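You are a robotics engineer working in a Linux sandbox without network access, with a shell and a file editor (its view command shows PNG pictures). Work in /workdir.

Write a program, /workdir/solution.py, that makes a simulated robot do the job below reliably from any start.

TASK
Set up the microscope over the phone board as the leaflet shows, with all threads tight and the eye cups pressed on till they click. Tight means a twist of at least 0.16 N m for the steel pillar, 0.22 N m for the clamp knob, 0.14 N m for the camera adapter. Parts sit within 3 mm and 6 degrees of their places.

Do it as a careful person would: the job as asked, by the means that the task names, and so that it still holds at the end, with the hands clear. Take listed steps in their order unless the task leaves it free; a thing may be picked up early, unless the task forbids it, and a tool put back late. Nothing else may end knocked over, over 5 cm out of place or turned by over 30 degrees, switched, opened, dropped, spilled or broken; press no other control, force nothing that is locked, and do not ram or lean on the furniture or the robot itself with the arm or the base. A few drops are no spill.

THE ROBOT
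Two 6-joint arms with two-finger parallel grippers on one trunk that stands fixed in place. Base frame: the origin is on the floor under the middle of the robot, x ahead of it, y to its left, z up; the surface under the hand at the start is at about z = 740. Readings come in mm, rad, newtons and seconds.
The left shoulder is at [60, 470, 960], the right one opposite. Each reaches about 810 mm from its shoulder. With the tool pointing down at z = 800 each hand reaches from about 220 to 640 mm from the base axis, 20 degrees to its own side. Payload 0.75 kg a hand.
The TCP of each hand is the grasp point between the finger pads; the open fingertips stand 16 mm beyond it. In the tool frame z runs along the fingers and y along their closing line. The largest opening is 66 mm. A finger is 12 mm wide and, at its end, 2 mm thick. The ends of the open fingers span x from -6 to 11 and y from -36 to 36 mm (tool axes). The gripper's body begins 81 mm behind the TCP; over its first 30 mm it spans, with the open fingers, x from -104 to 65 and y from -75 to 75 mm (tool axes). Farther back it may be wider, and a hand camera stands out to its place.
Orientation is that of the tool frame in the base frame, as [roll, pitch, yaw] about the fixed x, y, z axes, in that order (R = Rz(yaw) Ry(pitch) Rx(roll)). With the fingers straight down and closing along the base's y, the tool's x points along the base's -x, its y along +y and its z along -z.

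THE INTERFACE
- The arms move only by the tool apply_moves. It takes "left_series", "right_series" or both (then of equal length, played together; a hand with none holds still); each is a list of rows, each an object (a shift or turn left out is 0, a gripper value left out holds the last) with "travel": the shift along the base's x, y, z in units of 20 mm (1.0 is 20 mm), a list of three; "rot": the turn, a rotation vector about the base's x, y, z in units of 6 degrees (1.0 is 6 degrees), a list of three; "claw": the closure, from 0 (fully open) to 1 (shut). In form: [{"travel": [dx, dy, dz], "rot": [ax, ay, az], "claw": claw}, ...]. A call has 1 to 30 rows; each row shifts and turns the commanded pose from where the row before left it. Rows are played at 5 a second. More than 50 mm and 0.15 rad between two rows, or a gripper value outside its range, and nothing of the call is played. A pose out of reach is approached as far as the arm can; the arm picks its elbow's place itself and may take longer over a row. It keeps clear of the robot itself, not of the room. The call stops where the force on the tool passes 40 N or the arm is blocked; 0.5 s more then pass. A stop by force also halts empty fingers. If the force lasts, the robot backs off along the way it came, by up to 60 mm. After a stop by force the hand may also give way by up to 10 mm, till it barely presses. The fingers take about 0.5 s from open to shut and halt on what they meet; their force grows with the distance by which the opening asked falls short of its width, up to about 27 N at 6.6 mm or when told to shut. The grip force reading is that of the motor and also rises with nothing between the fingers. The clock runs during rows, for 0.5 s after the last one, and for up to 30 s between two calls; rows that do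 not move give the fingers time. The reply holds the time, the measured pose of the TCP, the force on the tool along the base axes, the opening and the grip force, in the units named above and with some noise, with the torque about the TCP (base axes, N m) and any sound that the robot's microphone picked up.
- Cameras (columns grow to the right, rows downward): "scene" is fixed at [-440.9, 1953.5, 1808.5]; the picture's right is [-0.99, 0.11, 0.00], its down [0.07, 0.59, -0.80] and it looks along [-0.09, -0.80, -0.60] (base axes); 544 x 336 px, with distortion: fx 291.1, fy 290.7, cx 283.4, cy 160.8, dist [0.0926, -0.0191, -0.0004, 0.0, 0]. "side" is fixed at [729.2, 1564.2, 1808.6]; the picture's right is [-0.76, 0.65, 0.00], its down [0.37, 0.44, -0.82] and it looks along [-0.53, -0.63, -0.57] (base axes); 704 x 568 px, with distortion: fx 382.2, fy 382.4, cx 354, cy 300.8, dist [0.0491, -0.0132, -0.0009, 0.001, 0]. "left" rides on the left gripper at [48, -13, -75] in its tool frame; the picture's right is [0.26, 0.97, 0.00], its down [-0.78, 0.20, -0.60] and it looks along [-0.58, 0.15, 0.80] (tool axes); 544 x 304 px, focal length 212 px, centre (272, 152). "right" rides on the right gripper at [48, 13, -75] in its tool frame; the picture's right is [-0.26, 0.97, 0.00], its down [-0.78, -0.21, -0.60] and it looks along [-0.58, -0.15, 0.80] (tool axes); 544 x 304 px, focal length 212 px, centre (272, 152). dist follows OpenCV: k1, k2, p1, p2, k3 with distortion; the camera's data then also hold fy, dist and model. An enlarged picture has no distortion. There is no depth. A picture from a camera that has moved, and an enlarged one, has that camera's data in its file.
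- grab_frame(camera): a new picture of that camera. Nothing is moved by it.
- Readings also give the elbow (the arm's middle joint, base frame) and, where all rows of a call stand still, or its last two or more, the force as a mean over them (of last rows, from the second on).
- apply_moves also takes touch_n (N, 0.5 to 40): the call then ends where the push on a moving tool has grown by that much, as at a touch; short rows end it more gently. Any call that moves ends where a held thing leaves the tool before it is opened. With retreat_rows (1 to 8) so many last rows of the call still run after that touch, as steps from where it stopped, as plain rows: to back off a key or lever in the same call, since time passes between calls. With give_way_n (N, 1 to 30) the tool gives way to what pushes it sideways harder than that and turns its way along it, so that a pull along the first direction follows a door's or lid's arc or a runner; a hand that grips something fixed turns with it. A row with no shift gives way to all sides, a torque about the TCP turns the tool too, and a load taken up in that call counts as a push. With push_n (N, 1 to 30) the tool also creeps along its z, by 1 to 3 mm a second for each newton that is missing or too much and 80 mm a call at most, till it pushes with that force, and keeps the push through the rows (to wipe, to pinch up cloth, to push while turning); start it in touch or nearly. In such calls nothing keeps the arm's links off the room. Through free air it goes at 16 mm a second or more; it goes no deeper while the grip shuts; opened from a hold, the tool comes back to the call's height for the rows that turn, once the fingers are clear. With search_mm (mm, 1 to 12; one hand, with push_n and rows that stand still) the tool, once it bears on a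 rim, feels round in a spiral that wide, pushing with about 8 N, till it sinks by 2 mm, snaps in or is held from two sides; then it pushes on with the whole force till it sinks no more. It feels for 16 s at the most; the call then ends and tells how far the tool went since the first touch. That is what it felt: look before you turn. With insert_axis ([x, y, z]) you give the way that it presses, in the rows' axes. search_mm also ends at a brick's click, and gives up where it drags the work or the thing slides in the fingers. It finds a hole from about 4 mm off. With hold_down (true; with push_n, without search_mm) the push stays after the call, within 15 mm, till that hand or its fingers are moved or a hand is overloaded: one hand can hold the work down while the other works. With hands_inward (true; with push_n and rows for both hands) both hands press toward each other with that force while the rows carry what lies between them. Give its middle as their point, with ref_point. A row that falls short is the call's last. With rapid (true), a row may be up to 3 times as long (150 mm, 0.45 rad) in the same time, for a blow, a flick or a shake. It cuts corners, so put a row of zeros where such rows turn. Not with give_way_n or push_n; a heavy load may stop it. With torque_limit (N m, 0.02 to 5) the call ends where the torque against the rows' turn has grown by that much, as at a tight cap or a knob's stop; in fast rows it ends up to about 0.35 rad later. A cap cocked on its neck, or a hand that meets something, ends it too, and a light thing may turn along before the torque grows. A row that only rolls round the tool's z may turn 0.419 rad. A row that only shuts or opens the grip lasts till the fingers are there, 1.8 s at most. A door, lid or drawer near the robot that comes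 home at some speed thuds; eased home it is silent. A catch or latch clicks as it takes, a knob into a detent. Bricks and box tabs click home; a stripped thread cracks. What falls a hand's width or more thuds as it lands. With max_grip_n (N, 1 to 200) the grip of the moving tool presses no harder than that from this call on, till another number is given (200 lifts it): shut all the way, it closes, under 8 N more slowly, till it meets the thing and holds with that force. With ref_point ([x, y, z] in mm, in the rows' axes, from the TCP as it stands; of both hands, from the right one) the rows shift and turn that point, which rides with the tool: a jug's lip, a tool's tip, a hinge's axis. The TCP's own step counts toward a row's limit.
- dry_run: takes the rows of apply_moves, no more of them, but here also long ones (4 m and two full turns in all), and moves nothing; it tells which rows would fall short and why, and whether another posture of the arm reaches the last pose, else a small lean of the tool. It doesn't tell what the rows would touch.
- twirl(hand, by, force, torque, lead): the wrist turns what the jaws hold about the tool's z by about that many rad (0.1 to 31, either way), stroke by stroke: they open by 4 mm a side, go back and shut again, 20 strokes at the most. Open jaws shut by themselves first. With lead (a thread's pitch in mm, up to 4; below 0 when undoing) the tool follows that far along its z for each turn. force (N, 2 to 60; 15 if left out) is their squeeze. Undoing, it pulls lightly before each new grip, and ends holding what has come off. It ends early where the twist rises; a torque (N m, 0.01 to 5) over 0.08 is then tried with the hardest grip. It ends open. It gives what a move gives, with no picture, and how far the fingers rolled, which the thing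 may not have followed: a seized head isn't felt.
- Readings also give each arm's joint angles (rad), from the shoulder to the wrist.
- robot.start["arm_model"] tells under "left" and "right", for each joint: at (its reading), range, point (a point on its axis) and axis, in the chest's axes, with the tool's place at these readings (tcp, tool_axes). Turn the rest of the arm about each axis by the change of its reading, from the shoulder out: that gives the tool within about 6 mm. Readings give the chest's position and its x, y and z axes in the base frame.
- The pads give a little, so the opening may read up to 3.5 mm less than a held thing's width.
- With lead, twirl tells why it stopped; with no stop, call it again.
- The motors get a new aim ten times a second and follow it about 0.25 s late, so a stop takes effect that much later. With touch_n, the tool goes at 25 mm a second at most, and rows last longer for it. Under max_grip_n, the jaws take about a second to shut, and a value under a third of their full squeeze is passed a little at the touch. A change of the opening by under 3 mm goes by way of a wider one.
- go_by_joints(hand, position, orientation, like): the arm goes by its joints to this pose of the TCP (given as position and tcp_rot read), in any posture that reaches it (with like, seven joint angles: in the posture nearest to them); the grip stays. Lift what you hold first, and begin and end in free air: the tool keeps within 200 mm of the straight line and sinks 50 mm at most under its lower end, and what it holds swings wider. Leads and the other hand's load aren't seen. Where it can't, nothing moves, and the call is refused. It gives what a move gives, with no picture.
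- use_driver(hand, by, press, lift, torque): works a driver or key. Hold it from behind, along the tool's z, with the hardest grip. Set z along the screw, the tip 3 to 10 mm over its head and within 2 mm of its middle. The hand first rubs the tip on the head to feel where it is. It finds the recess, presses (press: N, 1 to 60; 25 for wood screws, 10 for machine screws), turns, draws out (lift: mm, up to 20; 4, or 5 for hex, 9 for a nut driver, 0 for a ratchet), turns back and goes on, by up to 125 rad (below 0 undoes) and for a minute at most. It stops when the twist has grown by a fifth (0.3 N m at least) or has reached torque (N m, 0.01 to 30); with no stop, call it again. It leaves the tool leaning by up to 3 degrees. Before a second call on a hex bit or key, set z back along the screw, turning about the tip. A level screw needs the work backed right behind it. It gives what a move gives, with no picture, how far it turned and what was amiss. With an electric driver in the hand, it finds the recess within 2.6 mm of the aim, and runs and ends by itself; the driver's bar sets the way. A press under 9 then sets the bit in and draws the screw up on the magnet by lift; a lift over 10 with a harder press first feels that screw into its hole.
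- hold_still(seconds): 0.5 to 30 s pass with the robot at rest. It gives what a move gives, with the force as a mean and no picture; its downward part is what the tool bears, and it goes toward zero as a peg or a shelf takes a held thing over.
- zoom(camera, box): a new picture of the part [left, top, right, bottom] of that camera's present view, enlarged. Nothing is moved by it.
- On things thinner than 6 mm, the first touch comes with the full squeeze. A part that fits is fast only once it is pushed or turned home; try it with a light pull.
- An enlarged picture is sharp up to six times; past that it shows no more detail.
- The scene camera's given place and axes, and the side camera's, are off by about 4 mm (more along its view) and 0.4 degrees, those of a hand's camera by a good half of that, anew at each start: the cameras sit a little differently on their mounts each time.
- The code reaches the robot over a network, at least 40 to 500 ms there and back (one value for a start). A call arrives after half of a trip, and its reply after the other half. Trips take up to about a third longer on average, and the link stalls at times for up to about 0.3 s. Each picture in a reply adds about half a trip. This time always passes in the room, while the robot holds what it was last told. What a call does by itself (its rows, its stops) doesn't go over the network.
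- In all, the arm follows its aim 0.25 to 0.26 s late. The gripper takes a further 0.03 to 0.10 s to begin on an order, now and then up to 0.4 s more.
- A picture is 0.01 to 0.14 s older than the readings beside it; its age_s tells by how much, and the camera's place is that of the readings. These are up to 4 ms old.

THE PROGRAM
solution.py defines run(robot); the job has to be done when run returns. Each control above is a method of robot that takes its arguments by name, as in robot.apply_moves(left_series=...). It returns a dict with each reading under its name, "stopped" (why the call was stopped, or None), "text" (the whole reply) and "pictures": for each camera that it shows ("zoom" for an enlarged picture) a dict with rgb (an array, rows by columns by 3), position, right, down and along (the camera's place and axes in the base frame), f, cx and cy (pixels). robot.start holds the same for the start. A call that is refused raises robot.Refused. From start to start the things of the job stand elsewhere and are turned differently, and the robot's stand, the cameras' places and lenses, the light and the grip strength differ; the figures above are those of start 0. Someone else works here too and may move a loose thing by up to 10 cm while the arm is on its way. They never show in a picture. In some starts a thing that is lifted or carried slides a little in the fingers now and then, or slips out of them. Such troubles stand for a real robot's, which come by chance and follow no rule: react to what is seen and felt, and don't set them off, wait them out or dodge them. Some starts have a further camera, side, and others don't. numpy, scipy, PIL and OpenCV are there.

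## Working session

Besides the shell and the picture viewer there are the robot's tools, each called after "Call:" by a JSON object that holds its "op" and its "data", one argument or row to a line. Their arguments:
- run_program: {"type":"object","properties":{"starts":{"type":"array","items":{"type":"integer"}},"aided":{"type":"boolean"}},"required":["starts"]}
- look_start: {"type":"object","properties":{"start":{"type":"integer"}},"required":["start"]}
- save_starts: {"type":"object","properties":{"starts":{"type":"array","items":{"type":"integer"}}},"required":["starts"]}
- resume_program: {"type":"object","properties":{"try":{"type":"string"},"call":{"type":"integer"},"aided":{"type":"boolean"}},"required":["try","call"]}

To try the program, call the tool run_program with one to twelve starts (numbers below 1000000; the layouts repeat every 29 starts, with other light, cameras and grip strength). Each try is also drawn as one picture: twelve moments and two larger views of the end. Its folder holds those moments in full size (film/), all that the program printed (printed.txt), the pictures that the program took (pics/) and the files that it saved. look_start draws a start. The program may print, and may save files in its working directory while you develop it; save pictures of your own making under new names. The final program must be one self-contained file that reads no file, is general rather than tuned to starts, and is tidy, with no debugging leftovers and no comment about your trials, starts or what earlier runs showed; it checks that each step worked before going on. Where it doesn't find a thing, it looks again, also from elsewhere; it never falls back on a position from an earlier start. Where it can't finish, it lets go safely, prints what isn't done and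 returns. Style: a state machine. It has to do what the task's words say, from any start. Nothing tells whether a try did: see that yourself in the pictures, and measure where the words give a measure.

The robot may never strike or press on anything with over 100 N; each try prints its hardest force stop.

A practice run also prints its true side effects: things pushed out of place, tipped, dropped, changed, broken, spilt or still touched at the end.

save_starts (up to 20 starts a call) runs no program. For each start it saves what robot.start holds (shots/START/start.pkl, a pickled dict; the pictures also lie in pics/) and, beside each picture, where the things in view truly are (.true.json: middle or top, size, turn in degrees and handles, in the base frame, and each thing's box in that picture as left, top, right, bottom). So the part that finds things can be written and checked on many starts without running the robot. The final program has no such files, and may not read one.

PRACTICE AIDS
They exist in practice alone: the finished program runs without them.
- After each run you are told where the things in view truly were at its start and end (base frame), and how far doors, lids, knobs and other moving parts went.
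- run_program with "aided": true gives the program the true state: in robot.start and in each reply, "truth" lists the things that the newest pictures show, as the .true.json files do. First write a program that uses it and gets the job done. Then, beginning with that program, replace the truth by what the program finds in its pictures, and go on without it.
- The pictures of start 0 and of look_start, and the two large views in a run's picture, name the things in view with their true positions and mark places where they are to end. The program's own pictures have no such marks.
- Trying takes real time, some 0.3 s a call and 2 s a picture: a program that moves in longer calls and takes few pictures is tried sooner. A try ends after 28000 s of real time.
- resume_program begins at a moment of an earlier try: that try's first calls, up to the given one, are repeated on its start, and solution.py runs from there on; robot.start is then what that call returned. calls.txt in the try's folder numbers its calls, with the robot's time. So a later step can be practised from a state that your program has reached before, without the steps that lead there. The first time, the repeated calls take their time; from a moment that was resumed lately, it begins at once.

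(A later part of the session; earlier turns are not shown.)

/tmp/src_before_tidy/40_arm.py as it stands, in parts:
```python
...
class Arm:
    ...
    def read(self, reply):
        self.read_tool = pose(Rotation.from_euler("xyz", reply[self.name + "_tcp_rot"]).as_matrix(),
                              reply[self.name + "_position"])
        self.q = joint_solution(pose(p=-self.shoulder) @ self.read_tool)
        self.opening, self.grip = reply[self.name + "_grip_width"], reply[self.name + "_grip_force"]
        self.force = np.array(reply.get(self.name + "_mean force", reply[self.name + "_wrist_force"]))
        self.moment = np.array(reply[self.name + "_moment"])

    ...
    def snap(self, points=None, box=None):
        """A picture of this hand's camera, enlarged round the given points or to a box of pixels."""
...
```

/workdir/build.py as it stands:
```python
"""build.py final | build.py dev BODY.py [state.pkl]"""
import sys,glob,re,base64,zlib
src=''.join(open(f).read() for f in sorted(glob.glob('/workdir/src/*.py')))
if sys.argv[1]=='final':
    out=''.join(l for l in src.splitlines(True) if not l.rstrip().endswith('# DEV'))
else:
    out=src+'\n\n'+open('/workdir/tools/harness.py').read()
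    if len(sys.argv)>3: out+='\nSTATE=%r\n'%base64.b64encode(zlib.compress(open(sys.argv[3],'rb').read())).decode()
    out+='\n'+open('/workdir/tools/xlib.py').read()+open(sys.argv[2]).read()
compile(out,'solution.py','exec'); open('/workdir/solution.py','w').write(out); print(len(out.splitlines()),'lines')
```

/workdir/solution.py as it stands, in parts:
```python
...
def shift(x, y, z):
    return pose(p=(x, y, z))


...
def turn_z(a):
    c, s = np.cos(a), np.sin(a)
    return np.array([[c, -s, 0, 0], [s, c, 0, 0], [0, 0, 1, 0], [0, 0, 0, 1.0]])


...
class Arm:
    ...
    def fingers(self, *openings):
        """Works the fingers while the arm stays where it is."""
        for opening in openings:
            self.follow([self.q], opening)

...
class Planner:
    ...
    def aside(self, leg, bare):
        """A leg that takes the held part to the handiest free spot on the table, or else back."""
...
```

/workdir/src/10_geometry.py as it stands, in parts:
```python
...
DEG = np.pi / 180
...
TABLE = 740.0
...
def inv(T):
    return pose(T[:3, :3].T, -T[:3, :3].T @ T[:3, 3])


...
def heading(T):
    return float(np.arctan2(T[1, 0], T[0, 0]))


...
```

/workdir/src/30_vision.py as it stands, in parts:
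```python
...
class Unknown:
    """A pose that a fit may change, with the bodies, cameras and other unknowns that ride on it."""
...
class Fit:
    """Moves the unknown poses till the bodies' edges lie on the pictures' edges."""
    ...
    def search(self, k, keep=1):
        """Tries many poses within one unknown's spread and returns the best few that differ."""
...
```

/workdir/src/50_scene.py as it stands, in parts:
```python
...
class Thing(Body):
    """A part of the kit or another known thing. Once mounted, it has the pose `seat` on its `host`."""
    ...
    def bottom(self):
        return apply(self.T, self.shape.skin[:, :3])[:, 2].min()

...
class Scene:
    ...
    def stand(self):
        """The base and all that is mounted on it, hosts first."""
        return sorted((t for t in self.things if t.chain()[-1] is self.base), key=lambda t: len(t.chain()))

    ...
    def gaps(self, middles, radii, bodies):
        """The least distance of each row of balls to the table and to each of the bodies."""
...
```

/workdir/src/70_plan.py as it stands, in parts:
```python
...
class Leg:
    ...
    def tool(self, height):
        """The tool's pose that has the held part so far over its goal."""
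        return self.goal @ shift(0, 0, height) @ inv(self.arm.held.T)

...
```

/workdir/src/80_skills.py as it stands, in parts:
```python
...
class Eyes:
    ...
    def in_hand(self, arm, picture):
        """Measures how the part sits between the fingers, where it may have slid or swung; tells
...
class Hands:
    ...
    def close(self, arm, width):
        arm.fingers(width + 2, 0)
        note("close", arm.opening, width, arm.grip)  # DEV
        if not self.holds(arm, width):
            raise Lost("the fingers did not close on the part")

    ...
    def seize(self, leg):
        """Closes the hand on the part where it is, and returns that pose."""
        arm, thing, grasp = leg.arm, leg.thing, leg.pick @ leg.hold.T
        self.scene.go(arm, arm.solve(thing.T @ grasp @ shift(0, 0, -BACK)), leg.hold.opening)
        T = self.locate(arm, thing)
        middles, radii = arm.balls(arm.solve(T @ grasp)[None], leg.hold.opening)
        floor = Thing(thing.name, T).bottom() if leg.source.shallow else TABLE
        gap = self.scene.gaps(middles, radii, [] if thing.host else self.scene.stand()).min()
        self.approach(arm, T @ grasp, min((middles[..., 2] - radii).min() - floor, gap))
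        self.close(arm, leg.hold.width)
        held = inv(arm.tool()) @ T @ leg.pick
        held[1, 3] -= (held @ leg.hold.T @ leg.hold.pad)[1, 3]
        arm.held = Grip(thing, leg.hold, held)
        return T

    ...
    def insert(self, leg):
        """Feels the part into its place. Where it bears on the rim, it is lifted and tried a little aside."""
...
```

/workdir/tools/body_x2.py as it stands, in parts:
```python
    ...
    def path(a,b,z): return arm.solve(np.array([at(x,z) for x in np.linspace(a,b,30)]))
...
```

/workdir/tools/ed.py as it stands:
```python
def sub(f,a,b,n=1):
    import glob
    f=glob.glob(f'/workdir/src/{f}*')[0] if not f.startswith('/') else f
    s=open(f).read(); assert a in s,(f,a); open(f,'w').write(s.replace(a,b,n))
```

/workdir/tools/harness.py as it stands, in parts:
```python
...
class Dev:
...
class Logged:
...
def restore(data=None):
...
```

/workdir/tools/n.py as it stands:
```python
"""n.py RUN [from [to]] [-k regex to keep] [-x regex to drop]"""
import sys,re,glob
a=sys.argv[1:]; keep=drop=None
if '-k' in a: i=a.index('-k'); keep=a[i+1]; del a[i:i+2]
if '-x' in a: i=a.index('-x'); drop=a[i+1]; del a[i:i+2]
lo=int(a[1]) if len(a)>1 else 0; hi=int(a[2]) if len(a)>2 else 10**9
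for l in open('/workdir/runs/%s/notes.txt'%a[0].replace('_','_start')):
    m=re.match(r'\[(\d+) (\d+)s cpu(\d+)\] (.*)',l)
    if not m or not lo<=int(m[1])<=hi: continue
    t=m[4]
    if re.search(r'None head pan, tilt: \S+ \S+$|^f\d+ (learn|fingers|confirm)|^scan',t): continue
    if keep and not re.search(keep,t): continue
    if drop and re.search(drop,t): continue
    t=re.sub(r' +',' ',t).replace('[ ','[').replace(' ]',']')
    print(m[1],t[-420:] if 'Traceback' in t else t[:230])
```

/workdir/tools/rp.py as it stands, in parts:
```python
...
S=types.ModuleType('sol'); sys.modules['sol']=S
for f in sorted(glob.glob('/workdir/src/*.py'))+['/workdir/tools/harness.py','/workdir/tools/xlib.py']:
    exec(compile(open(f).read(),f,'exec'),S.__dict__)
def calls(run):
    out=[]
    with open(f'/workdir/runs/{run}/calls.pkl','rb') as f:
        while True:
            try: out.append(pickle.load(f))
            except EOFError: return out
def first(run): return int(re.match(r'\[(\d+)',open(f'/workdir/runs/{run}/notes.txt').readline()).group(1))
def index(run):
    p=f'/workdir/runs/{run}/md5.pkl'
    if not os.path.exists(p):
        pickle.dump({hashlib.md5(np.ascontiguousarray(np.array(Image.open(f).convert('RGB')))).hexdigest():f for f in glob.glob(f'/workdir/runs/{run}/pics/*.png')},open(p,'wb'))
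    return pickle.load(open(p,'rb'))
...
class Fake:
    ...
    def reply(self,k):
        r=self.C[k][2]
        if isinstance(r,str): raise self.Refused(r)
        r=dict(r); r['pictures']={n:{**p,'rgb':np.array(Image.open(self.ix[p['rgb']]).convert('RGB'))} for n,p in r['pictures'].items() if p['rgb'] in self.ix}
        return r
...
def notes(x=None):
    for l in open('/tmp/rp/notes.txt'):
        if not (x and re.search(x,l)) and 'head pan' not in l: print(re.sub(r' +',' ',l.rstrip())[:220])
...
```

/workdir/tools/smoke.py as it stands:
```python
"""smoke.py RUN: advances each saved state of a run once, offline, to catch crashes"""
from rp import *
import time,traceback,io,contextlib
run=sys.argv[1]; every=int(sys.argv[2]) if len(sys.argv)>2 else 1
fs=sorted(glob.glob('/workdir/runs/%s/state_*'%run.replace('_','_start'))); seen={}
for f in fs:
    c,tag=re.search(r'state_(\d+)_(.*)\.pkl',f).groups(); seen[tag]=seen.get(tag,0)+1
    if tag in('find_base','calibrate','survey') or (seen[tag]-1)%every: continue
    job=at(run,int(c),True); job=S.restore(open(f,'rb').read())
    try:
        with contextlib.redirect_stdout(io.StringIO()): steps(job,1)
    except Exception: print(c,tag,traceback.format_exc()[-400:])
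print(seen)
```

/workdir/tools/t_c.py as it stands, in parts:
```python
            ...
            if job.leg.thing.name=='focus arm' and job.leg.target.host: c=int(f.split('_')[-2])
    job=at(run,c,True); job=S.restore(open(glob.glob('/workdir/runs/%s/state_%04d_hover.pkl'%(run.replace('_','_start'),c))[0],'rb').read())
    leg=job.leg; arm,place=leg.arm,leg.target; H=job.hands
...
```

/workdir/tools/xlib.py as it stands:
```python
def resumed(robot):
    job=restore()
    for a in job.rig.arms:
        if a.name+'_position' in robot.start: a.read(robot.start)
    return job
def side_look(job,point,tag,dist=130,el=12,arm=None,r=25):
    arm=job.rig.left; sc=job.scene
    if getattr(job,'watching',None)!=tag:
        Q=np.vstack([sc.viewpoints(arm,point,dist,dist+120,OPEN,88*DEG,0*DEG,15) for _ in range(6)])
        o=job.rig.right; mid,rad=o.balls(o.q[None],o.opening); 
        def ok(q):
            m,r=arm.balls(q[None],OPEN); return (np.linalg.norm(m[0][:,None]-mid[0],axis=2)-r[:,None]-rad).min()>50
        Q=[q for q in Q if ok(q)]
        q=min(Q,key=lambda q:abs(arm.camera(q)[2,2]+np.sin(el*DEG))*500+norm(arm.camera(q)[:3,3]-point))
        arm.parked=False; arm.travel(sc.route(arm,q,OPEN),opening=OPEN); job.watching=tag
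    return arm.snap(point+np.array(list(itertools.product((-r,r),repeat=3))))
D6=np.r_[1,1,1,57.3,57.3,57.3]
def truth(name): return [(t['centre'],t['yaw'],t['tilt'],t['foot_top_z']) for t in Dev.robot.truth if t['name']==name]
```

```bash
cd /workdir && cat src/40_arm.py
```

```text
# --------------------------------------------------------------------------
# One arm: kinematics, the errors of its readings, and joint-level moves
# --------------------------------------------------------------------------

UPPER_ARM, FOREARM, HAND = np.array([59.55, 0, 300.0]), 300.0, 199.74
LOWEST = np.array([-3.0, -1.7, 0.48, -2.95, 0.14, -2.98])
HIGHEST = np.array([3.0, 1.235, 2.75, 2.95, 1.95, 2.98])
FRICTION, LOAD_FRICTION = np.array([4.9, 4.9, 6.9, 3.3, 1.8, 4.2]) / 1000, np.array([0, 0.41, 0, 0, 0, 0])
SOFTNESS = np.array([20.0, 3.3, 3.3, 18.0, 15.0, 60.0]) / 1000
STRENGTH, EASY, HARD = 0.043, 0.965, 0.985
JOINT_AXES = (2, 1, 1, 2, 1, 2)
LINKS = np.array([EYE, EYE, pose(p=UPPER_ARM), shift(0, 0, FOREARM), EYE, EYE, shift(0, 0, HAND)])
LEVERS = np.array([600.0, 600.0, 450.0, 150.0, 220.0, 90.0])
CAMERA, FRAME = np.array([47.7, -12.6, -75.0]), np.array([544.0, 304.0])


class Trouble(Exception):
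    """A step did not go as planned; it may be tried again."""


class Blocked(Trouble):
    """A move was stopped on its way."""


def link_frames(q):
    """Frames of the six joints and of the tool, seen from the shoulder (q may hold many postures)."""
    steps = np.tile(LINKS, q.shape[:-1] + (1, 1, 1))
    cos, sin = np.cos(q), np.sin(q)
    for k, axis in enumerate(JOINT_AXES):
        i, j = (axis + 1) % 3, (axis + 2) % 3
        steps[..., k, i, i] = steps[..., k, j, j] = cos[..., k]
        steps[..., k, j, i], steps[..., k, i, j] = sin[..., k], -sin[..., k]
    return list(itertools.accumulate((steps[..., k, :, :] for k in range(7)), np.matmul))


def jacobian(q):
    frames = link_frames(q)
    axes = np.array([T[:3, k] for T, k in zip(frames, JOINT_AXES)])
    levers = frames[6][:3, 3] - np.array([T[:3, 3] for T in frames[:6]])
    return np.vstack([np.cross(axes, levers).T, axes.T])


def joint_solution(T):
    """Joints for one or many tool poses seen from the shoulder, with the wrist bent forward."""
    wrist = T[..., :3, 3] - HAND * T[..., :3, 2]
    x, y, z = wrist[..., 0], wrist[..., 1], wrist[..., 2]
    upper, lean = norm(UPPER_ARM), np.arctan2(UPPER_ARM[0], UPPER_ARM[2])
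    elbow = np.arccos(np.clip((x * x + y * y + z * z - upper ** 2 - FOREARM ** 2) / (2 * upper * FOREARM), -1, 1))
    q = np.zeros(T.shape[:-2] + (6,))
    q[..., 0], q[..., 2] = np.arctan2(y, x), elbow + lean
    q[..., 1] = (np.arctan2(np.hypot(x, y), z) - lean
                 - np.arctan2(FOREARM * np.sin(elbow), upper + FOREARM * np.cos(elbow)))
    M = np.swapaxes(link_frames(q)[2][..., :3, :3], -1, -2) @ T[..., :3, :3]
    q[..., 3] = np.arctan2(M[..., 1, 2], M[..., 0, 2])
    q[..., 4] = np.arccos(np.clip(M[..., 2, 2], -1, 1))
    q[..., 5] = np.arctan2(M[..., 2, 1], -M[..., 2, 0])
    return q


def leeway(q):
    """How far each posture is from the nearest joint limit or singular pose, in rad."""
    return (np.minimum(q - LOWEST, HIGHEST - q) * (1, 3, 1, 1, 1, 1)).min(-1)


def sag(q):
    """How far the arm's own weight turns each joint beyond its aim."""
    frames = link_frames(q)
    upper, fore = np.sin(q[..., 1] + 0.196), np.sin(q[..., 1] + q[..., 2])
    hand = (frames[6][..., :3, 2] * frames[0][..., :3, 0]).sum(-1)
    elbow, none = 0.0098 * fore + 0.0012 * hand, 0 * hand
    return np.stack([none, 0.017 * upper + elbow, elbow, none, 0.002 * hand, none], -1)


def strain(q, weight):
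    """The share of its strength that the shoulder needs to raise the arm with this load in the hand."""
    reach = np.linalg.norm(link_frames(q)[6][..., :2, 3], axis=-1)
    return (sag(q)[..., 1] + SOFTNESS[1] * weight * reach / 1000) / STRENGTH


class Arm:
    def __init__(self, rig, name, side):
        self.rig, self.name = rig, name
        self.shoulder = np.array([60.0, 470.0 * side, 960.0])
        self.signs = np.array([-side, 1, 1, -side, 1, -side])
        self.errors = np.zeros(15)
        self.read(rig.robot.start)
        first = rig.robot.start["pictures"][name]
        self.given_mount = pose((inv(self.read_tool) @ camera_pose(first))[:3, :3], CAMERA * (1, side, 1))
        self.given_shift = (camera_pose(first) - self.read_tool @ self.given_mount)[:3, 3]
        self.tint = Picture(first, camera_pose(first), finger_bodies(inv(self.mount()), self.opening)).table_tint()
        self.aim = self.goal = self.q
        self.trim = np.zeros(6)
        self.claw, self.held, self.parked = OPEN, None, False
        self.home = self.solve(shift(300, 430 * side, 1080) @ turn_y(np.pi))

    def read(self, reply):
        self.read_tool = pose(Rotation.from_euler("xyz", reply[self.name + "_tcp_rot"]).as_matrix(),
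                              reply[self.name + "_position"])
        self.q = joint_solution(pose(p=-self.shoulder) @ self.read_tool)
        self.opening, self.grip = reply[self.name + "_grip_width"], reply[self.name + "_grip_force"]
        self.force = np.array(reply.get(self.name + "_mean force", reply[self.name + "_wrist_force"]))
        self.moment = np.array(reply[self.name + "_moment"])

    @property
    def load(self):
        return self.held.weight if self.held else 0.0

    def tool(self, q=None, errors=None):
        """The tool's true pose at these joint readings."""
        errors = self.errors if errors is None else errors
        return pose(p=self.shoulder + errors[6:9]) @ link_frames((self.q if q is None else q) + errors[:6])[6]

    def mount(self, errors=None):
        return self.given_mount @ nudge((self.errors if errors is None else errors)[9:])

    def solve(self, T):
        """Joint readings at which the tool is truly at T."""
        return wrap(joint_solution(pose(p=-self.shoulder - self.errors[6:9]) @ T) - self.errors[:6])

    def balls(self, postures, opening, load=None):
        """For each posture, balls (x, y, z, radius) that fill the hand, its load and the forearm."""
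        frames = link_frames(postures + self.errors[:6])
        finger = FINGER_BALLS + (0, opening / 2, 0, 0)
        hand = [finger, finger * (1, -1, 1, 1), PALM_BALLS, np.r_[apply(self.given_mount, (0, 0, -10)), 21]]
        hand = np.vstack(hand + ([] if load is None else [load]))
        groups = [(frames[6], hand), (frames[2], FOREARM_BALLS)]
        middles = [b[:, :3] @ np.swapaxes(T[:, :3, :3], 1, 2) + T[:, None, :3, 3] for T, b in groups]
        radii = np.r_[hand[:, 3], FOREARM_BALLS[:, 3]]
        return np.concatenate(middles, 1) + self.shoulder + self.errors[6:9], radii

    def camera(self, q=None):
        return self.tool(q) @ self.mount()

    def line(self, A, B, step=8.0):
        """Joints along the straight way from A to B, or None where there is no such way."""
        change = offset(A, B)
        count = int(max(norm(change[:3]) / step, norm(change[3:]) / 0.05)) + 2
        path = self.solve(np.array([between(A, B, t) for t in np.linspace(0, 1, count)]))
        free = leeway(path)
        return path if free.min() > min(-0.06, free[0] - 0.02) and abs(np.diff(path, axis=0)).max() < 0.5 else None

    @staticmethod
    def timed(path, speed):
        """One posture for each row along the path, easing in and out (speed in mm/s)."""
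        dense = np.vstack([path[0]] + [np.linspace(a, b, int(abs(b - a).max() / 0.04) + 2)[1:]
                                       for a, b in zip(path, path[1:])])
        tools = link_frames(dense)[6]
        turns = Rotation.from_matrix(tools[1:, :3, :3] @ np.swapaxes(tools[:-1, :3, :3], 1, 2)).magnitude()
        rows = np.max([np.linalg.norm(np.diff(tools[:, :3, 3], axis=0), axis=1) / min(speed / 5, 38),
                       turns / min(speed / 500, 0.115), abs(np.diff(dense, axis=0)).max(1) / 0.2], axis=0) + 1e-9
        marks = np.r_[0, np.cumsum(rows)]
        count = int(marks[-1] + 1) + (2 if marks[-1] > 1.5 else 0)
        pace = np.minimum(np.minimum(np.arange(count) + 1, count - np.arange(count)) * 0.34, 1)
        times = np.cumsum(pace) / pace.sum() * marks[-1]
        return list(np.array([np.interp(times, marks, column) for column in dense.T]).T)

    def give(self, q, force, at):
        """How far a force (N, base axes) at a point of the tool frame turns each joint."""
        lever = link_frames(q)[6][:3, :3] @ at
        return SOFTNESS * (jacobian(q).T @ np.r_[force, np.cross(lever, force)]) / 1000

    def follow(self, postures, opening=None, push=None):
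        """Plays one posture a row. Each joint is aimed off by its sag and, while it has to move, by its
        friction; `push` is a force that the held part is to press with."""
        self.claw = self.claw if opening is None else opening
        load = -self.load * UP, apply(self.held.T, self.held.thing.shape.middle) if self.held else np.zeros(3)
        rest, aims = self.q, [self.aim]
        for q in postures:
            way, bend = np.sign(q - rest) * (abs(q - rest) * LEVERS > 0.4), sag(q) + self.give(q, *load)
            rest, friction, pressing = np.where(way, q, rest), FRICTION + LOAD_FRICTION * abs(bend), 0
            if push is not None:
                pressing = self.give(q, push, self.held.T[:3, 3])
                way = np.where(abs(pressing) > friction / 4, np.sign(pressing), way)
            aims.append(rest - bend + friction * way + pressing + self.trim)
        rows = self.rows(link_frames(np.array(aims))[6])
        for first in range(0, len(rows), 30):
            reply = self.rig.call("apply_moves", **{self.name + "_series": rows[first:first + 30]})
            if reply["stopped"] or any("reach" in key for key in reply):
                self.goal, self.aim = self.q, self.q - sag(self.q) - self.give(self.q, *load)
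                raise Blocked(f"the {self.name} arm was stopped: {reply['stopped']}")
        self.goal, self.aim = postures[-1], aims[-1]
        log_move(self, way, load, push, len(rows))  # DEV

    def rows(self, tools):
        """The rows that lead through these commanded poses."""
        rows, claw = [], float(np.clip(1 - self.claw / OPEN, 0, 1))
        for before, after in zip(tools, tools[1:]):
            travel, turn = (after - before)[:3, 3] / 20, rotvec(after[:3, :3] @ before[:3, :3].T) / (6 * DEG)
            parts = int(max(norm(travel) / 2.4, norm(turn) / 1.38)) + 1
            rows += parts * [{"travel": (travel / parts).tolist(), "rot": (turn / parts).tolist(), "claw": claw}]
        return rows

    def fingers(self, *openings):
        """Works the fingers while the arm stays where it is."""
        for opening in openings:
            self.follow([self.q], opening)

    def travel(self, corners, opening=None):
        postures, self.trim = [], np.zeros(6)
        for a, b in zip([self.goal] + corners, corners):
            heavy = b[1] < a[1] and strain(np.linspace(a, b, 9), self.load).max() > 0.92
            postures += self.timed((a, b), 60 if heavy else 190)
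        self.follow(postures, opening)

    def slide(self, T, speed, push=None):
        path = self.line(self.tool(self.goal), T)
        if path is None:
            raise Trouble(f"the {self.name} arm cannot go straight on")
        self.follow(self.timed(path, speed), push=push)

    def miss(self):
        """How far the fingers are off their goal."""
        change = offset(self.tool(self.goal), self.tool())
        return norm(change[:3]) + 40 * norm(change[3:])

    def reach(self, T, limit, speed=60.0):
        """Goes straight to a tool pose in free air, and aims at it again till the miss is under the
        limit, which grows with each try."""
        self.slide(T, speed)
        if self.miss() > 10:
            raise Blocked(f"something is in the {self.name} hand's way")
        for k in range(7):
            if self.miss() < limit * (1 + k / 4):
                break
            self.correct(0.25)
            self.follow([self.goal])

    def correct(self, share):
        self.trim = np.clip(self.trim + share * (self.goal - self.q), -0.008, 0.008)

    def sync(self):
        """Rows are relative, so the robot's command drifts off the aim; its own joint move brings it back."""
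        T = pose(p=self.shoulder) @ link_frames(self.aim)[6]
        with contextlib.suppress(Trouble):
            self.rig.call("go_by_joints", hand=self.name, position=T[:3, 3].tolist(),
                          orientation=Rotation.from_matrix(T[:3, :3]).as_euler("xyz").tolist(),
                          like=np.insert(self.aim * self.signs, 2, 0).tolist())
        log_move(self, None, None, None, 0)  # DEV

    def snap(self, points=None, box=None):
        """A picture of this hand's camera, enlarged round the given points or to a box of pixels."""
        if points is not None:
            local = apply(inv(self.camera()), points)
            pixels = self.rig.lens * local[:, :2] / np.maximum(local[:, 2:], 10) + FRAME / 2
            low, high = np.clip(pixels.min(0), 0, FRAME), np.clip(pixels.max(0), 0, FRAME)
            half = FRAME / 2 * np.clip(((high - low) / FRAME).max(), 0.2, 1)
            middle = np.clip((low + high) / 2, half, FRAME - half)
            box = np.r_[middle - half, middle + half].tolist()
        if box is None:
            data = self.rig.call("grab_frame", camera=self.name)["pictures"][self.name]
        else:
            data = self.rig.call("zoom", camera=self.name, box=box)["pictures"]["zoom"]
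        q = joint_solution(pose(p=-self.shoulder - self.given_shift) @ camera_pose(data) @ inv(self.given_mount))
        picture = Picture(data, self.camera(q), finger_bodies(inv(self.mount()), self.opening), self.tint)
        picture.q, picture.tool = q, self.tool(q)
        return picture


def camera_pose(data):
    u, _, v = np.linalg.svd(np.array([data["right"], data["down"], data["along"]], float).T)
    return pose(u @ v, data["position"])


class Rig:
    """The robot with its two arms and its latest readings."""

    def __init__(self, robot):
        self.robot, self.lens, self.clicks = robot, robot.start["pictures"]["right"]["f"], 0
        self.right, self.left = Arm(self, "right", -1), Arm(self, "left", 1)
        self.arms = [self.right, self.left]

    def blank(self, T, blockers, rows=304):
        """A picture without content, for telling what a hand's camera would show."""
        return Picture({"rgb": np.zeros((rows, 544, 3), np.uint8), "f": self.lens, "cx": 272, "cy": 152}, T, blockers)

    def call(self, tool, **arguments):
        try:
            reply = getattr(self.robot, tool)(**arguments)
        except self.robot.Refused as reason:
            raise Trouble(f"{tool} was refused: {reason}") from None
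        for arm in self.arms:
            if arm.name + "_position" in reply:
                arm.read(reply)
        self.clicks += "snap" in reply["text"] or "click" in reply["text"]
        return reply
```

```bash
cd /workdir && cat > /tmp/a.py <<'EOF'
from rp import *
C=calls('047_start48')
for k in range(834,850):
    n,kw,r=C[k]
    rows=kw.get('right_series') or []
    print(k,n,len(rows),[round(x['claw'],2) for x in rows[-1:]],r.get('right_position'),r.get('right_grip_width'),r.get('right_grip_force'),r.get('right_wrist_force'),np.array(r.get('right_joint angles',[])), r['stopped'])
EOF
tools/py /tmp/a.py | cut -c1-220; python3 tools/n.py 047_31 250 520 -x 'suspect |confirm|sights|scan |hand |stand ' | cut -c1-130 | grep -vE "feed (0|3.5|7)" | head -70
```

```text
834 apply_moves 7 [1.0] [582.9, -55.5, 967.1] 37.3 33.1 [-4.3, -6.3, 3.4] [ 0.86  0.96  0.    0.55 -0.75  1.23  1.09] None
835 apply_moves 1 [0.19] [581.7, -52.0, 969.1] 53.3 0.0 [-2.3, -4.6, -0.4] [ 0.87  0.97  0.    0.52 -0.73  1.24  1.07] None
836 apply_moves 18 [0.19] [587.7, -63.9, 949.4] 53.3 0.0 [-8.4, -4.1, -0.4] [ 0.49  0.93  0.    0.62  0.64  1.17 -1.17] None
837 zoom 0 [] None None None None [] None
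838 apply_moves 1 [0.19] [587.9, -64.1, 947.1] 53.3 0.0 [8.3, 4.6, -0.1] [ 0.49  0.93  0.    0.63  0.64  1.16 -1.18] None
839 apply_moves 1 [0.19] [586.6, -64.5, 949.3] 53.3 0.0 [-2.2, 0.1, -2.6] [ 0.49  0.92  0.    0.64  0.64  1.16 -1.18] None
840 apply_moves 1 [0.19] [586.3, -64.6, 950.3] 53.3 0.1 [-2.5, -1.2, -2.1] [ 0.49  0.92  0.    0.64  0.64  1.17 -1.18] None
841 apply_moves 1 [0.19] [586.4, -64.5, 950.6] 53.3 0.1 [-1.7, -1.0, -1.6] [ 0.49  0.92  0.    0.64  0.64  1.17 -1.18] None
842 apply_moves 1 [0.19] [586.3, -64.5, 950.9] 53.3 0.0 [-1.5, -0.4, -1.5] [ 0.49  0.92  0.    0.64  0.64  1.17 -1.18] None
843 apply_moves 1 [0.19] [586.9, -64.1, 954.0] 53.3 0.0 [0.9, 0.7, -0.6] [ 0.49  0.92  0.    0.63  0.64  1.17 -1.18] None
844 apply_moves 1 [0.19] [587.0, -64.2, 954.1] 53.3 0.1 [1.1, 0.5, -0.6] [ 0.49  0.92  0.    0.63  0.64  1.17 -1.18] None
845 apply_moves 1 [0.19] [586.9, -63.4, 955.1] 53.3 0.0 [6.5, 3.2, 0.4] [ 0.49  0.92  0.    0.63  0.65  1.17 -1.18] None
846 apply_moves 1 [0.37] [587.6, -63.4, 960.8] 41.1 0.1 [-5.2, -2.9, -0.8] [ 0.49  0.92  0.    0.61  0.64  1.18 -1.18] None
847 apply_moves 1 [1.0] [587.9, -62.6, 966.2] 0.1 16.3 [-0.3, -0.6, -0.6] [ 0.49  0.92  0.    0.6   0.64  1.18 -1.18] None
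848 apply_moves 1 [0.13] [589.1, -62.8, 971.4] 57.4 0.0 [-5.5, -2.6, -1.7] [ 0.49  0.92  0.    0.58  0.64  1.19 -1.18] None
849 apply_moves 11 [0.13] [516.0, -147.1, 940.7] 57.4 0.0 [0.6, -0.1, 1.8] [ 0.57  0.67  0.    0.96  0.12  1.38 -1.12] None
252 try 4 [-1.11 -0.2] [0.06 -0.61 16.24]
261 try 5 [1.1 -0.7] [0.59 0.33 16.54]
270 try 6 [-0.38 1.4] [0.08 -0.57 18.68]
275  feed 10.50 [0.26 -0.24 13.65] [0.08 0.15 0.24] [-3.6 -1.3 15.5] 12.50
281 try 7 [-0.73 -1.41] [-0.32 0.75 16.62]
285  feed 10.50 [-1.18 -0.63 16.08] [-0.14 0.3 -0.04] [-0.9 -1.4 14.4] 12.70
293 try 8 [1.62 0.59] [-0.37 0.83 16.68]
298  feed 10.50 [-0.28 0.71 13.36] [-0.13 0.12 0.18] [-2. -2.6 16.] 12.70
304 try 9 [-1.7 0.7] [-0.19 0.52 18.2]
308  feed 10.50 [1.81 0.91 13.12] [-0.01 -0.2 0.29] [-3.4 -2.3 15.3] 12.70
311  feed 10.50 [0.71 0.17 13.07] [-0.21 -0. -0.04] [0.3 -0.4 13.6] 12.80
319 try 10 [0.83 -1.77] [0.88 -0.39 17.43]
323  feed 10.50 [-0.39 -0.52 16.17] [-0.19 0.24 -0.13] [-2. -0.8 15.] 12.70
331 try 11 [0.61 1.96] [-0.89 -0.7 17.95]
336  feed 10.50 [-0.29 -0.58 13.49] [-0.19 0.21 0.21] [-1. -0.7 15.6] 12.70
339 TROUBLE put the spot lamp does not go in
339 STATE recover spot lamp
343 STATE hover spot lamp
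346 STATE put spot lamp
349 try 0 [0. 0.] [-0.55 -0.17 17.3]
358 try 1 [-0. 0.] [0.05 0.39 17.16]
368 try 2 [0.06 -0.65] [0.44 -0.1 17.34]
379 try 3 [0.56 0.73] [0.45 0.22 17.16]
389 try 4 [-1.11 -0.2] [-0.12 1.03 16.68]
398 try 5 [1.1 -0.7] [-0.2 -0.47 18.47]
407 try 6 [-0.38 1.4] [1.01 -0.63 17.01]
411  feed 10.50 [0.06 -0.94 15.68] [-0.28 -0.13 0.07] [-3. -0.2 15.3] 12.70
417 try 7 [-0.73 -1.41] [-0.68 0.45 18.62]
421  feed 10.50 [0.03 0.18 15.87] [-0.32 0.08 -0.01] [-2.6 -2.4 16.4] 12.70
427 try 8 [1.62 0.59] [-0.05 0.39 17.95]
431  feed 10.50 [-1. -0.72 15.95] [-0.36 0.36 -0.07] [0.8 0.3 14.5] 12.70
441 try 9 [-1.7 0.7] [0.7 0.94 15.81]
445  feed 10.50 [0.63 0.01 15.17] [-0.12 0.38 0.16] [-2.3 -3.1 15.] 12.70
451 try 10 [0.83 -1.77] [0.47 -0.71 18.48]
455  feed 10.50 [-0.2 -1.28 16.09] [-0.3 0.25 0.27] [-1.2 0. 13.9] 12.70
461 try 11 [0.61 1.96] [-0.82 0.54 16.32]
467  feed 10.50 [0.04 0.39 12.91] [-0.1 0.57 -0.13] [-2.2 -1.3 14.4] 12.70
470 TROUBLE put the spot lamp does not go in
470 STATE recover spot lamp
474 STATE hover spot lamp
477 STATE put spot lamp
479 STATE release spot lamp
482 f131 table spot lamp 0.82 [1.9 1.31 0.42 1.08 -0.8 1.91]
482 f132 quarter 1 0.82
482 f133 quarter 2 0.59
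482 f134 quarter 3 0.75
482 f135 quarter 4 0.83
482 STATE plan spot lamp
482 plan spot lamp right tilt 70 hold 26 total 20.46 pick 2.08 put 9.14 stop 72 [508.18 -133.01 758.7]
482 STATE take spot lamp
485 f136 table spot lamp 0.82 [-0.69 -1.43 0.04 1.16 0.83 2.15]
485 f137 quarter 1 0.82
485 f138 quarter 2 0.49
485 f139 quarter 3 0.58
485 f140 quarter 4 0.73
489 crept 2.44 [0.59 1.09 0.22] 1.42 [3.9 0.3 -1.4]
491 close 12.70 13.80 28.90
492 lifted lag [-0.17 -4.85 4.28 -0.78 -5.77 -2.48] [1.1 -0.2 -2.2]
493 STATE hover spot lamp
496 STATE put spot lamp
499 try 0 [0. 0.] [-0.62 0.59 16.62]
504 STATE release spot lamp
506 STATE check spot lamp
507 f145 quarter 1 0.78
507 f146 quarter 2 0.40
507 f147 quarter 3 0.53
507 f148 quarter 4 0.66
507 CHECK spot lamp [-0.68 -0.21 0.18 0.23 0.53 -0.12] [([498.0, -131.0, 798.0], 179.0, 0, [758.0, 839.0])]
507 STATE plan spot lamp
507 plan spot lamp right tilt 50 hold 129 total 1.23 pick 0.40 put 0.32 stop 0 [508.53 -1.54 758.7]
```

```bash
cd /workdir && cat > /tmp/a.py <<'EOF'
import glob,re,numpy as np
rows=[]
for r in sorted(glob.glob('/workdir/runs/0[34]*_start*')):
    if int(r.split('/')[-1][:3])<35: continue
    try: L=open(r+'/notes.txt').read().split('\n')
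    except: continue
    cur=None;dz=None;tab=None
    for i,l in enumerate(L):
        m=re.search(r'STATE (\w+) (.*)',l)
        if m: cur=(m[1],m[2]); dz=None
        m=re.search(r'table ([a-z ]+) \S+ \[(.*?)\]',l)
        if m: tab=np.array(m[2].split(),float)
        m=re.search(r'crept (\S+) \[(.*?)\] (\S+) \[(.*?)\]',l)
        if m: dz=(float(m[1]),float(m[2].split()[2]),float(m[4].split()[2]))
        m=re.search(r'\] close (\S+) (\S+)',l)
        if m and cur and cur[0]=='take' and dz and cur[1] in('phone board','brass washer'):
            nxt=' '.join(L[i+1:i+4]); ok='TROUBLE take' not in nxt
            rows.append((cur[1],dz[0],dz[1],dz[2],ok,float(m[1]),r[-11:]))
for n in ('phone board','brass washer'):
    R=[x for x in rows if x[0]==n]
    print(n,len(R),'fail',sum(not x[4] for x in R))
    for x in sorted(R,key=lambda x:-(max(0.3-x[1],0)+x[2]))[:14]+[x for x in R if not x[4]]: print('   gap %.2f dz %.2f over %.2f fz %.1f'%(x[1],x[2],max(0.3-x[1],0)+x[2],x[3]),x[4:])
    print('  lowest',np.sort([max(0.3-x[1],0)+x[2] for x in R])[:8].round(2))
EOF
python3 /tmp/a.py; cat > /tmp/b.py <<'EOF'
from rp import *
C=calls('047_start31')
for k in range(200,510):
    n,kw,r=C[k]
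    if isinstance(r,dict) and n=='zoom':
        t=[(x['centre'],x['yaw'],x['tilt']) for x in r.get('truth',[]) if x['name']=='spot lamp' and x['centre'][2]>780]
        if t: print(k,t)
EOF
tools/py /tmp/b.py | awk 'NR%3==1' | head -14; grep -n "def gaps" -A22 src/50_scene.py
```

```text
phone board 81 fail 7
   gap -3.30 dz 3.85 over 7.45 fz 6.5 (False, 0.1, '/044_start1')
   gap -2.64 dz 4.02 over 6.96 fz 4.7 (False, 0.1, '/044_start1')
   gap -1.88 dz 0.90 over 3.08 fz 1.4 (False, 0.0, '047_start42')
   gap -1.76 dz 0.79 over 2.85 fz 1.8 (False, 0.1, '047_start42')
   gap -2.02 dz -0.07 over 2.25 fz 1.9 (True, 24.7, '/045_start0')
   gap -2.61 dz -0.73 over 2.18 fz 1.9 (False, 0.1, '047_start42')
   gap -0.33 dz 1.20 over 1.83 fz 1.8 (True, 24.8, '047_start41')
   gap 0.11 dz 1.61 over 1.80 fz 5.4 (True, 25.2, '038_start17')
   gap 0.22 dz 1.64 over 1.72 fz 5.1 (True, 24.7, '/037_start3')
   gap -1.48 dz -0.23 over 1.55 fz 1.3 (True, 24.4, '045_start13')
   gap -1.92 dz -0.75 over 1.47 fz 1.2 (True, 24.6, '047_start42')
   gap -2.11 dz -0.99 over 1.42 fz 1.0 (True, 24.4, '045_start13')
   gap 0.05 dz 1.12 over 1.37 fz 6.2 (True, 24.8, '047_start48')
   gap -2.43 dz -1.41 over 1.32 fz 1.3 (True, 24.8, '/045_start0')
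   gap 0.35 dz -0.73 over -0.73 fz 0.4 (False, 0.0, '038_start12')
   gap -0.14 dz -0.81 over -0.37 fz 1.1 (False, 0.0, '/038_start3')
   gap -2.64 dz 4.02 over 6.96 fz 4.7 (False, 0.1, '/044_start1')
   gap -3.30 dz 3.85 over 7.45 fz 6.5 (False, 0.1, '/044_start1')
   gap -1.88 dz 0.90 over 3.08 fz 1.4 (False, 0.0, '047_start42')
   gap -1.76 dz 0.79 over 2.85 fz 1.8 (False, 0.1, '047_start42')
   gap -2.61 dz -0.73 over 2.18 fz 1.9 (False, 0.1, '047_start42')
  lowest [-1.04 -0.98 -0.83 -0.73 -0.7  -0.64 -0.52 -0.52]
brass washer 37 fail 0
   gap -2.24 dz 0.35 over 2.89 fz 2.0 (True, 29.6, '/045_start0')
   gap -2.23 dz -0.73 over 1.80 fz 2.9 (True, 29.5, '047_start42')
   gap 0.32 dz 1.47 over 1.47 fz 6.7 (True, 29.3, '/037_start4')
   gap 0.13 dz 1.23 over 1.40 fz 9.2 (True, 29.6, '/038_start2')
   gap 0.12 dz 1.16 over 1.34 fz 2.9 (True, 29.7, '038_start15')
   gap 0.32 dz 1.29 over 1.29 fz 5.9 (True, 29.6, '/045_start2')
   gap 0.11 dz 1.08 over 1.27 fz 5.4 (True, 30.4, '047_start31')
   gap 0.34 dz 1.21 over 1.21 fz 4.6 (True, 29.6, '/045_start2')
   gap 0.31 dz 1.05 over 1.05 fz 5.6 (True, 30.6, '047_start48')
   gap 0.36 dz 1.04 over 1.04 fz 4.2 (True, 29.5, '038_start11')
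   gap 0.00 dz 0.74 over 1.04 fz 2.4 (True, 29.7, '047_start41')
   gap 0.35 dz 0.99 over 0.99 fz 3.9 (True, 29.6, '043_start16')
   gap 0.12 dz 0.79 over 0.97 fz 3.0 (True, 29.6, '/037_start7')
   gap -1.36 dz -0.70 over 0.96 fz 2.4 (True, 30.5, '/045_start7')
  lowest [-0.29 -0.14 -0.12 -0.09 -0.05  0.01  0.15  0.3 ]
210 [([497.0, -132.0, 826.0], -169.0, 2)]
237 [([499.0, -131.0, 826.0], -169.0, 2)]
267 [([497.0, -131.0, 827.0], -170.0, 2)]
301 [([498.0, -133.0, 827.0], -171.0, 3)]
339 [([498.0, -133.0, 827.0], -171.0, 2)]
355 [([498.0, -130.0, 827.0], -171.0, 2)]
386 [([498.0, -133.0, 828.0], -172.0, 2)]
414 [([498.0, -133.0, 827.0], -172.0, 3)]
448 [([501.0, -131.0, 828.0], -172.0, 2)]
474 [([464.0, -157.0, 871.0], 117.0, 79)]
67:    def gaps(self, middles, radii, bodies):
68-        """The least distance of each row of balls to the table and to each of the bodies."""
69-        radii = np.broadcast_to(radii, middles.shape[:-1])
70-        gaps = [(middles[..., 2] - radii).min(-1) - TABLE]
71-        low, high = middles.min((0, 1)) - radii.max() - self.FAR, middles.max((0, 1)) + radii.max() + self.FAR
72-        for body in bodies:
73-            if norm(body.middle - np.clip(body.middle, low, high)) < body.shape.size:
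74-                near = ((middles - body.middle) ** 2).sum(-1) < (body.shape.size + radii + self.FAR) ** 2
75-                gap = np.full(radii.shape, self.FAR)
76-                gap[near] = body.shape.distance(apply(inv(body.T), middles[near])) - radii[near]
77-                gaps.append(gap.min(-1))
78-        return np.minimum(gaps, self.FAR)
79-
80-    def clearance(self, arm, postures, opening):
81-        """For each posture, the free space round the arm and what it holds."""
82-        middles, radii = arm.balls(postures, opening, arm.held and arm.held.balls())
83-        return self.gaps(middles, radii, self.obstacles(arm.held and arm.held.thing)).min(0)
84-
85-    def room(self, arm, postures, opening):
86-        """Like clearance, but the end of the shoulder's strength counts as an obstacle too."""
87-        spare = np.maximum(600 * (1 - strain(postures, arm.load)), 1)
88-        return np.minimum(self.clearance(arm, postures, opening), spare)
89-
```

```bash
cd /workdir && cat > /tmp/t1.py <<'EOF'
import sys; sys.path.insert(0,'/workdir/tools')
from ed import sub
sub('80','''        floor = Thing(thing.name, T).bottom() if leg.source.shallow else TABLE
        gap = self.scene.gaps(middles, radii, [] if thing.host else self.scene.stand()).min()
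''','''        floor = max(Thing(thing.name, T).bottom(), TABLE - 3) if leg.source.shallow else TABLE
        gap = self.scene.gaps(middles, radii, [] if thing.host else self.scene.stand())[1:].min(initial=Scene.FAR)
''')
EOF
python3 /tmp/t1.py; cat > /tmp/b.py <<'EOF'
from rp import *
out=[]
for r in sorted(glob.glob('/workdir/runs/0[34]*_start*')):
    run=r.split('/')[-1]
    if int(run[:3]) not in (37,38,45,47): continue
    try: L=open(r+'/notes.txt').read().split('\n'); C=calls(run)
    except: continue
    if first(run)!=0: continue
    cur=None
    for i,l in enumerate(L):
        m=re.search(r'^\[(\d+).*STATE (\w+) (.*)',l)
        if m:
            if cur and cur[3]>0: out.append(cur)
            cur=None
            if m[2]=='put' and m[3]=='spot lamp':
                k=int(m[1]); t=None
                for j in range(k,k-6,-1):
                    x=C[j][2]
                    if isinstance(x,dict):
                        t=[(y['yaw'],y['tilt']) for y in x.get('truth',[]) if y['name']=='spot lamp' and y['centre'][2]>815]
                        if t: break
                cur=[run,k,t and (t[0][0]+45+1)%90-45,0]
        if cur and '] try ' in l: cur[3]+=1
print(len(out)); 
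import collections
print(collections.Counter(x[3] for x in out))
print([x for x in out if x[3]>3 or (x[2] and abs(x[2])>4)])
EOF
tools/py /tmp/b.py; grep -n "def lamp_shape" -A14 src/25_parts.py
```

```text
93
Counter({1: 71, 2: 9, 3: 5, 12: 5, 4: 1, 9: 1, 10: 1})
[['037_start1', 232, 9.0, 2], ['037_start1', 305, -1.0, 4], ['037_start3', 307, 6.0, 1], ['037_start4', 329, 7.0, 1], ['037_start6', 273, 4.0, 9], ['037_start7', 250, 5.0, 2], ['038_start10', 211, 5.0, 1], ['038_start12', 245, 5.0, 1], ['038_start14', 202, 6.0, 1], ['038_start14', 258, 3.0, 12], ['038_start14', 392, 6.0, 12], ['038_start15', 207, 7.0, 2], ['038_start15', 278, 6.0, 1], ['038_start16', 185, 6.0, 2], ['038_start16', 220, 5.0, 1], ['038_start2', 207, 11.0, 10], ['045_start0', 263, 5.0, 1], ['045_start17', 296, 5.0, 1], ['045_start7', 252, 8.0, 12], ['045_start7', 429, 7.0, 2], ['047_start31', 210, 12.0, 12], ['047_start31', 346, 10.0, 12], ['047_start38', 365, 6.0, 2], ['047_start44', 227, 6.0, 1], ['047_start48', 221, 6.0, 1]]
54:def lamp_shape():
55-    s = Shape(1.0).box((-5, -5, 0), (5, 5, 19.3), METAL, fillet=0.2, foot=1)
56-    s.lathe([(6.9, 19.3, 67, BLACK)], foot=1).lathe([(10, -8.7, 17.4, BLACK, 4.5, 0.5)], LAMP_HEAD, foot=1)
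57-    return s.mark(LAMP_HEAD, 8.5, 17.4, WHITE)
58-
59-
60-def arm_shape():
61-    s = Shape().lathe([(18, 0, 40, WHITE)], bore=10.2).lathe([(33.1, 0, 18, WHITE)], shift(RING_X, 0, 0), bore=25.1)
62-    s.box((-56, -16, 0), (-13, 16, 38), WHITE, fillet=2, weight=0.6)
63-    s.box((-64, -12, 0), (-55, 12, 17.9), WHITE, weight=0)
64-    for side in (1, -1):
65-        s.lathe([(15, 20, 34.7, BLACK, 1, 1)], shift(-37, 0, 20) @ turn_x(side * np.pi / 2), foot=1)
66-    return s
67-
68-
```

```bash
cd /workdir && cat > /tmp/t1.py <<'EOF'
import sys; sys.path.insert(0,'/workdir/tools')
from ed import sub
sub('80','''            fit = Fit([picture], [seen], [Unknown(pad, cov, [seen])], others)
''','''            axis = (inv(pad) @ seen.T)[:3, 2]
            cov[3:, 3:] += np.outer(axis, axis) * (ROLL * DEG) ** 2 * (grip.thing.name == "spot lamp")
            fit = Fit([picture], [seen], [Unknown(pad, cov, [seen])], others)
''')
EOF
python3 /tmp/t1.py; cat > /tmp/b.py <<'EOF'
from rp import *
import io,contextlib
def tr(C,k):
    for j in range(k,k-3,-1):
        x=C[j][2]
        if isinstance(x,dict):
            t=[(y['yaw'],y['tilt']) for y in x.get('truth',[]) if y['name']=='spot lamp' and y['centre'][2]>815]
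            if t: return t[0]
for run in sys.argv[1:]:
    run=run.replace('_','_start'); C=calls(run); d='/workdir/runs/'+run
    L=open(d+'/notes.txt').read()
    for m in re.finditer(r'^\[(\d+).*STATE hover spot lamp\n(?:(?!.*STATE).*\n)*\[(\d+).*STATE put',L,re.M):
        c,c2=int(m[1]),int(m[2]); t=tr(C,c2); res=[]
        for roll in (0,7):
            S.ROLL=roll
            S.Dev.dir='/tmp/rq%d_'%os.getpid(); S.Dev.quiet=True
            S.Logged._log=lambda self,n,kw,r: None
            robot=S.Logged(Fake(run,c)); job=S.restore(open(d+'/state_%04d_hover.pkl'%c,'rb').read())
            if not job.leg.target.host: break
            job.leg.entry=job.leg.stroke=None
            # the pictures of the hover, measured directly
            arm=job.leg.arm; open(S.Dev.dir+'notes.txt','w').close()
            for k in range(c+1,c2+1):
                r=robot._r.reply(k)
                if arm.name+'_position' in r: arm.read(r)
                if C[k][0]=='zoom' and C[k][1]['camera']==arm.name and k==c2:
                    robot._r.k=k-1; p=arm.snap(box=[0,0,1,1]); job.hands.eyes.in_hand(arm,p)
            sh=re.findall(r'hand spot lamp \S+ \S+ (\S+)',open(S.Dev.dir+'notes.txt').read())
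            res.append((round(((S.heading(arm.tool()@arm.held.T)/S.DEG-(t[0] if t else 0))+45)%90-45,1),sh[-1:]))
        if res and t: print(run,c,'tilt',job.leg.hold.tilt,'err',res,flush=True)
EOF
(tools/py /tmp/b.py 047_31 047_38 047_44 047_48 047_41 047_42 047_45 045_7 > /tmp/o1 2>&1 & tools/py /tmp/b.py 038_2 038_14 038_15 038_16 037_1 037_4 037_6 045_0 > /tmp/o2 2>&1; wait); cat /tmp/o1 /tmp/o2 | cut -c1-200
```

```text
047_start31 206 tilt 70 err [(-11.0, ['0.72']), (-4.2, ['0.78'])]
047_start31 343 tilt 70 err [(-9.5, ['0.72']), (-3.9, ['0.75'])]
047_start31 493 tilt 70 err [(-0.5, ['0.81']), (-0.4, ['0.81'])]
047_start31 518 tilt 50 err [(-0.1, ['0.74']), (0.2, ['0.74'])]
047_start31 544 tilt 60 err [(-2.3, ['0.78']), (-0.6, ['0.79'])]
047_start38 285 tilt 50 err [(-0.7, ['0.78']), (0.2, ['0.79'])]
047_start38 308 tilt 50 err [(0.1, ['0.76']), (0.2, ['0.76'])]
047_start38 361 tilt 50 err [(-4.4, ['0.76']), (-0.4, ['0.79'])]
047_start44 223 tilt 50 err [(-4.7, ['0.76']), (-1.7, ['0.77'])]
047_start44 251 tilt 50 err [(0.1, ['0.76']), (-0.3, ['0.76'])]
047_start44 284 tilt 70 err [(-2.6, ['0.79']), (0.9, ['0.81'])]
047_start48 217 tilt 50 err [(-4.6, ['0.76']), (-0.1, ['0.80'])]
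047_start48 245 tilt 50 err [(-0.0, ['0.80']), (0.2, ['0.80'])]
047_start48 273 tilt 70 err [(3.6, ['0.80']), (4.6, ['0.80'])]
047_start41 227 tilt -50 err [(-1.1, ['0.76']), (-1.2, ['0.76'])]
047_start41 253 tilt 50 err [(0.3, ['0.77']), (0.3, ['0.77'])]
047_start41 317 tilt -50 err [(-1.0, ['0.75']), (-0.7, ['0.74'])]
047_start42 313 tilt 70 err [(1.6, ['0.77']), (1.8, ['0.77'])]
047_start42 341 tilt 50 err [(0.5, ['0.79']), (0.9, ['0.79'])]
047_start42 370 tilt 60 err [(1.0, ['0.79']), (1.9, ['0.79'])]
047_start45 178 tilt 50 err [(-2.0, ['0.79']), (1.2, ['0.80'])]
047_start45 208 tilt 50 err [(0.5, ['0.79']), (0.9, ['0.79'])]
047_start45 237 tilt 60 err [(2.3, ['0.73']), (3.9, ['0.73'])]
045_start7 248 tilt 70 err [(-5.8, ['0.76']), (-0.9, ['0.79'])]
045_start7 426 tilt 70 err [(-4.9, ['0.73']), (-1.6, ['0.77'])]
045_start7 463 tilt -42 err [(0.3, ['0.75']), (0.7, ['0.76'])]
045_start7 496 tilt 70 err [(0.5, ['0.77']), (-4.6, ['0.84'])]
038_start2 203 tilt 70 err [(-10.1, ['0.74']), (-3.0, ['0.82'])]
038_start2 321 tilt 50 err [(0.4, ['0.82']), (0.6, ['0.82'])]
038_start2 351 tilt 60 err [(-0.3, ['0.70']), (-5.4, ['0.76'])]
038_start14 199 tilt 50 err [(-3.6, ['0.74']), (-0.6, ['0.76'])]
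038_start14 228 tilt 50 err [(0.5, ['0.75']), (0.5, ['0.75'])]
038_start14 255 tilt 60 err [(-2.0, ['0.71']), (-5.5, ['0.76'])]
038_start14 389 tilt 60 err [(-4.3, ['0.75']), (-5.0, ['0.75'])]
038_start14 539 tilt -50 err [(-0.1, ['0.78']), (-0.4, ['0.78'])]
038_start15 204 tilt 50 err [(-5.6, ['0.71']), (-1.5, ['0.72'])]
038_start15 238 tilt 50 err [(-0.2, ['0.77']), (-0.2, ['0.77'])]
038_start15 271 tilt 70 err [(-5.5, ['0.81']), (-1.9, ['0.82'])]
038_start16 181 tilt 60 err [(-4.4, ['0.67']), (-1.4, ['0.69'])]
038_start16 217 tilt 50 err [(-3.2, ['0.81']), (-0.7, ['0.82'])]
037_start1 228 tilt 50 err [(-6.9, ['0.73']), (-0.8, ['0.77'])]
037_start1 267 tilt 50 err [(0.1, ['0.85']), (0.2, ['0.85'])]
037_start1 301 tilt 60 err [(1.4, ['0.78']), (0.5, ['0.78'])]
037_start4 326 tilt 70 err [(-5.7, ['0.75']), (-2.4, ['0.77'])]
037_start4 352 tilt 50 err [(-0.6, ['0.79']), (-0.4, ['0.80'])]
037_start4 406 tilt 50 err [(-0.4, ['0.84']), (-2.3, ['0.84'])]
037_start6 270 tilt 50 err [(-3.7, ['0.09']), (-6.4, ['0.57'])]
037_start6 384 tilt -55 err [(-1.3, ['0.86']), (-1.4, ['0.86'])]
037_start6 443 tilt 60 err [(-2.5, ['0.74']), (1.0, ['0.75'])]
045_start0 260 tilt 50 err [(-3.3, ['0.77']), (-5.7, ['0.80'])]
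045_start0 288 tilt 50 err [(0.5, ['0.80']), (0.4, ['0.80'])]
045_start0 314 tilt -58 err [(-0.2, ['0.88']), (-0.1, ['0.88'])]
```

```bash
cd /workdir && cat > /tmp/t1.py <<'EOF'
import sys; sys.path.insert(0,'/workdir/tools')
from ed import sub
sub('80','''(ROLL * DEG) ** 2 * (grip.thing.name == "spot lamp")''','''ROLLS.get(grip.thing.name, 0) ** 2''')
sub('80','''class Lost(Trouble):
    """A thing is not where it was thought to be."""
''','''# How far a part that is held by a round neck may have rolled between the fingers.
ROLLS = {"spot lamp": 5.5 * DEG}


class Lost(Trouble):
    """A thing is not where it was thought to be."""
''')
sub('80','''        """Feels the part into its place. Where it bears on the rim, it is lifted and tried a little aside."""
        arm, place = leg.arm, leg.target
''','''        """Feels the part into its place. Where it bears on the rim, it is lifted and tried a little aside,
        and a little turned if it may have rolled."""
        arm, place, roll = leg.arm, leg.target, ROLLS.get(leg.thing.name, 0)
''')
sub('80','''            leg.goal = leg.goal @ shift(*side, 0)
''','''            leg.goal = leg.goal @ shift(*side, 0) @ turn_z(-roll * np.sin(1.9 * max(k - 1, 0)))
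''')
EOF
python3 /tmp/t1.py; python3 build.py final && cp solution.py /tmp/final_v2.py && tools/py tools/smoke.py 047_31 2 2>&1 | tail -20
```

```text
3138 lines
{'find_base': 1, 'calibrate': 1, 'survey': 1, 'clear': 1, 'plan': 27, 'take': 24, 'hover': 27, 'put': 26, 'release': 24, 'check': 17, 'recover': 3, 'screw': 3, 'align': 2, 'press': 2, 'finish': 1}
```

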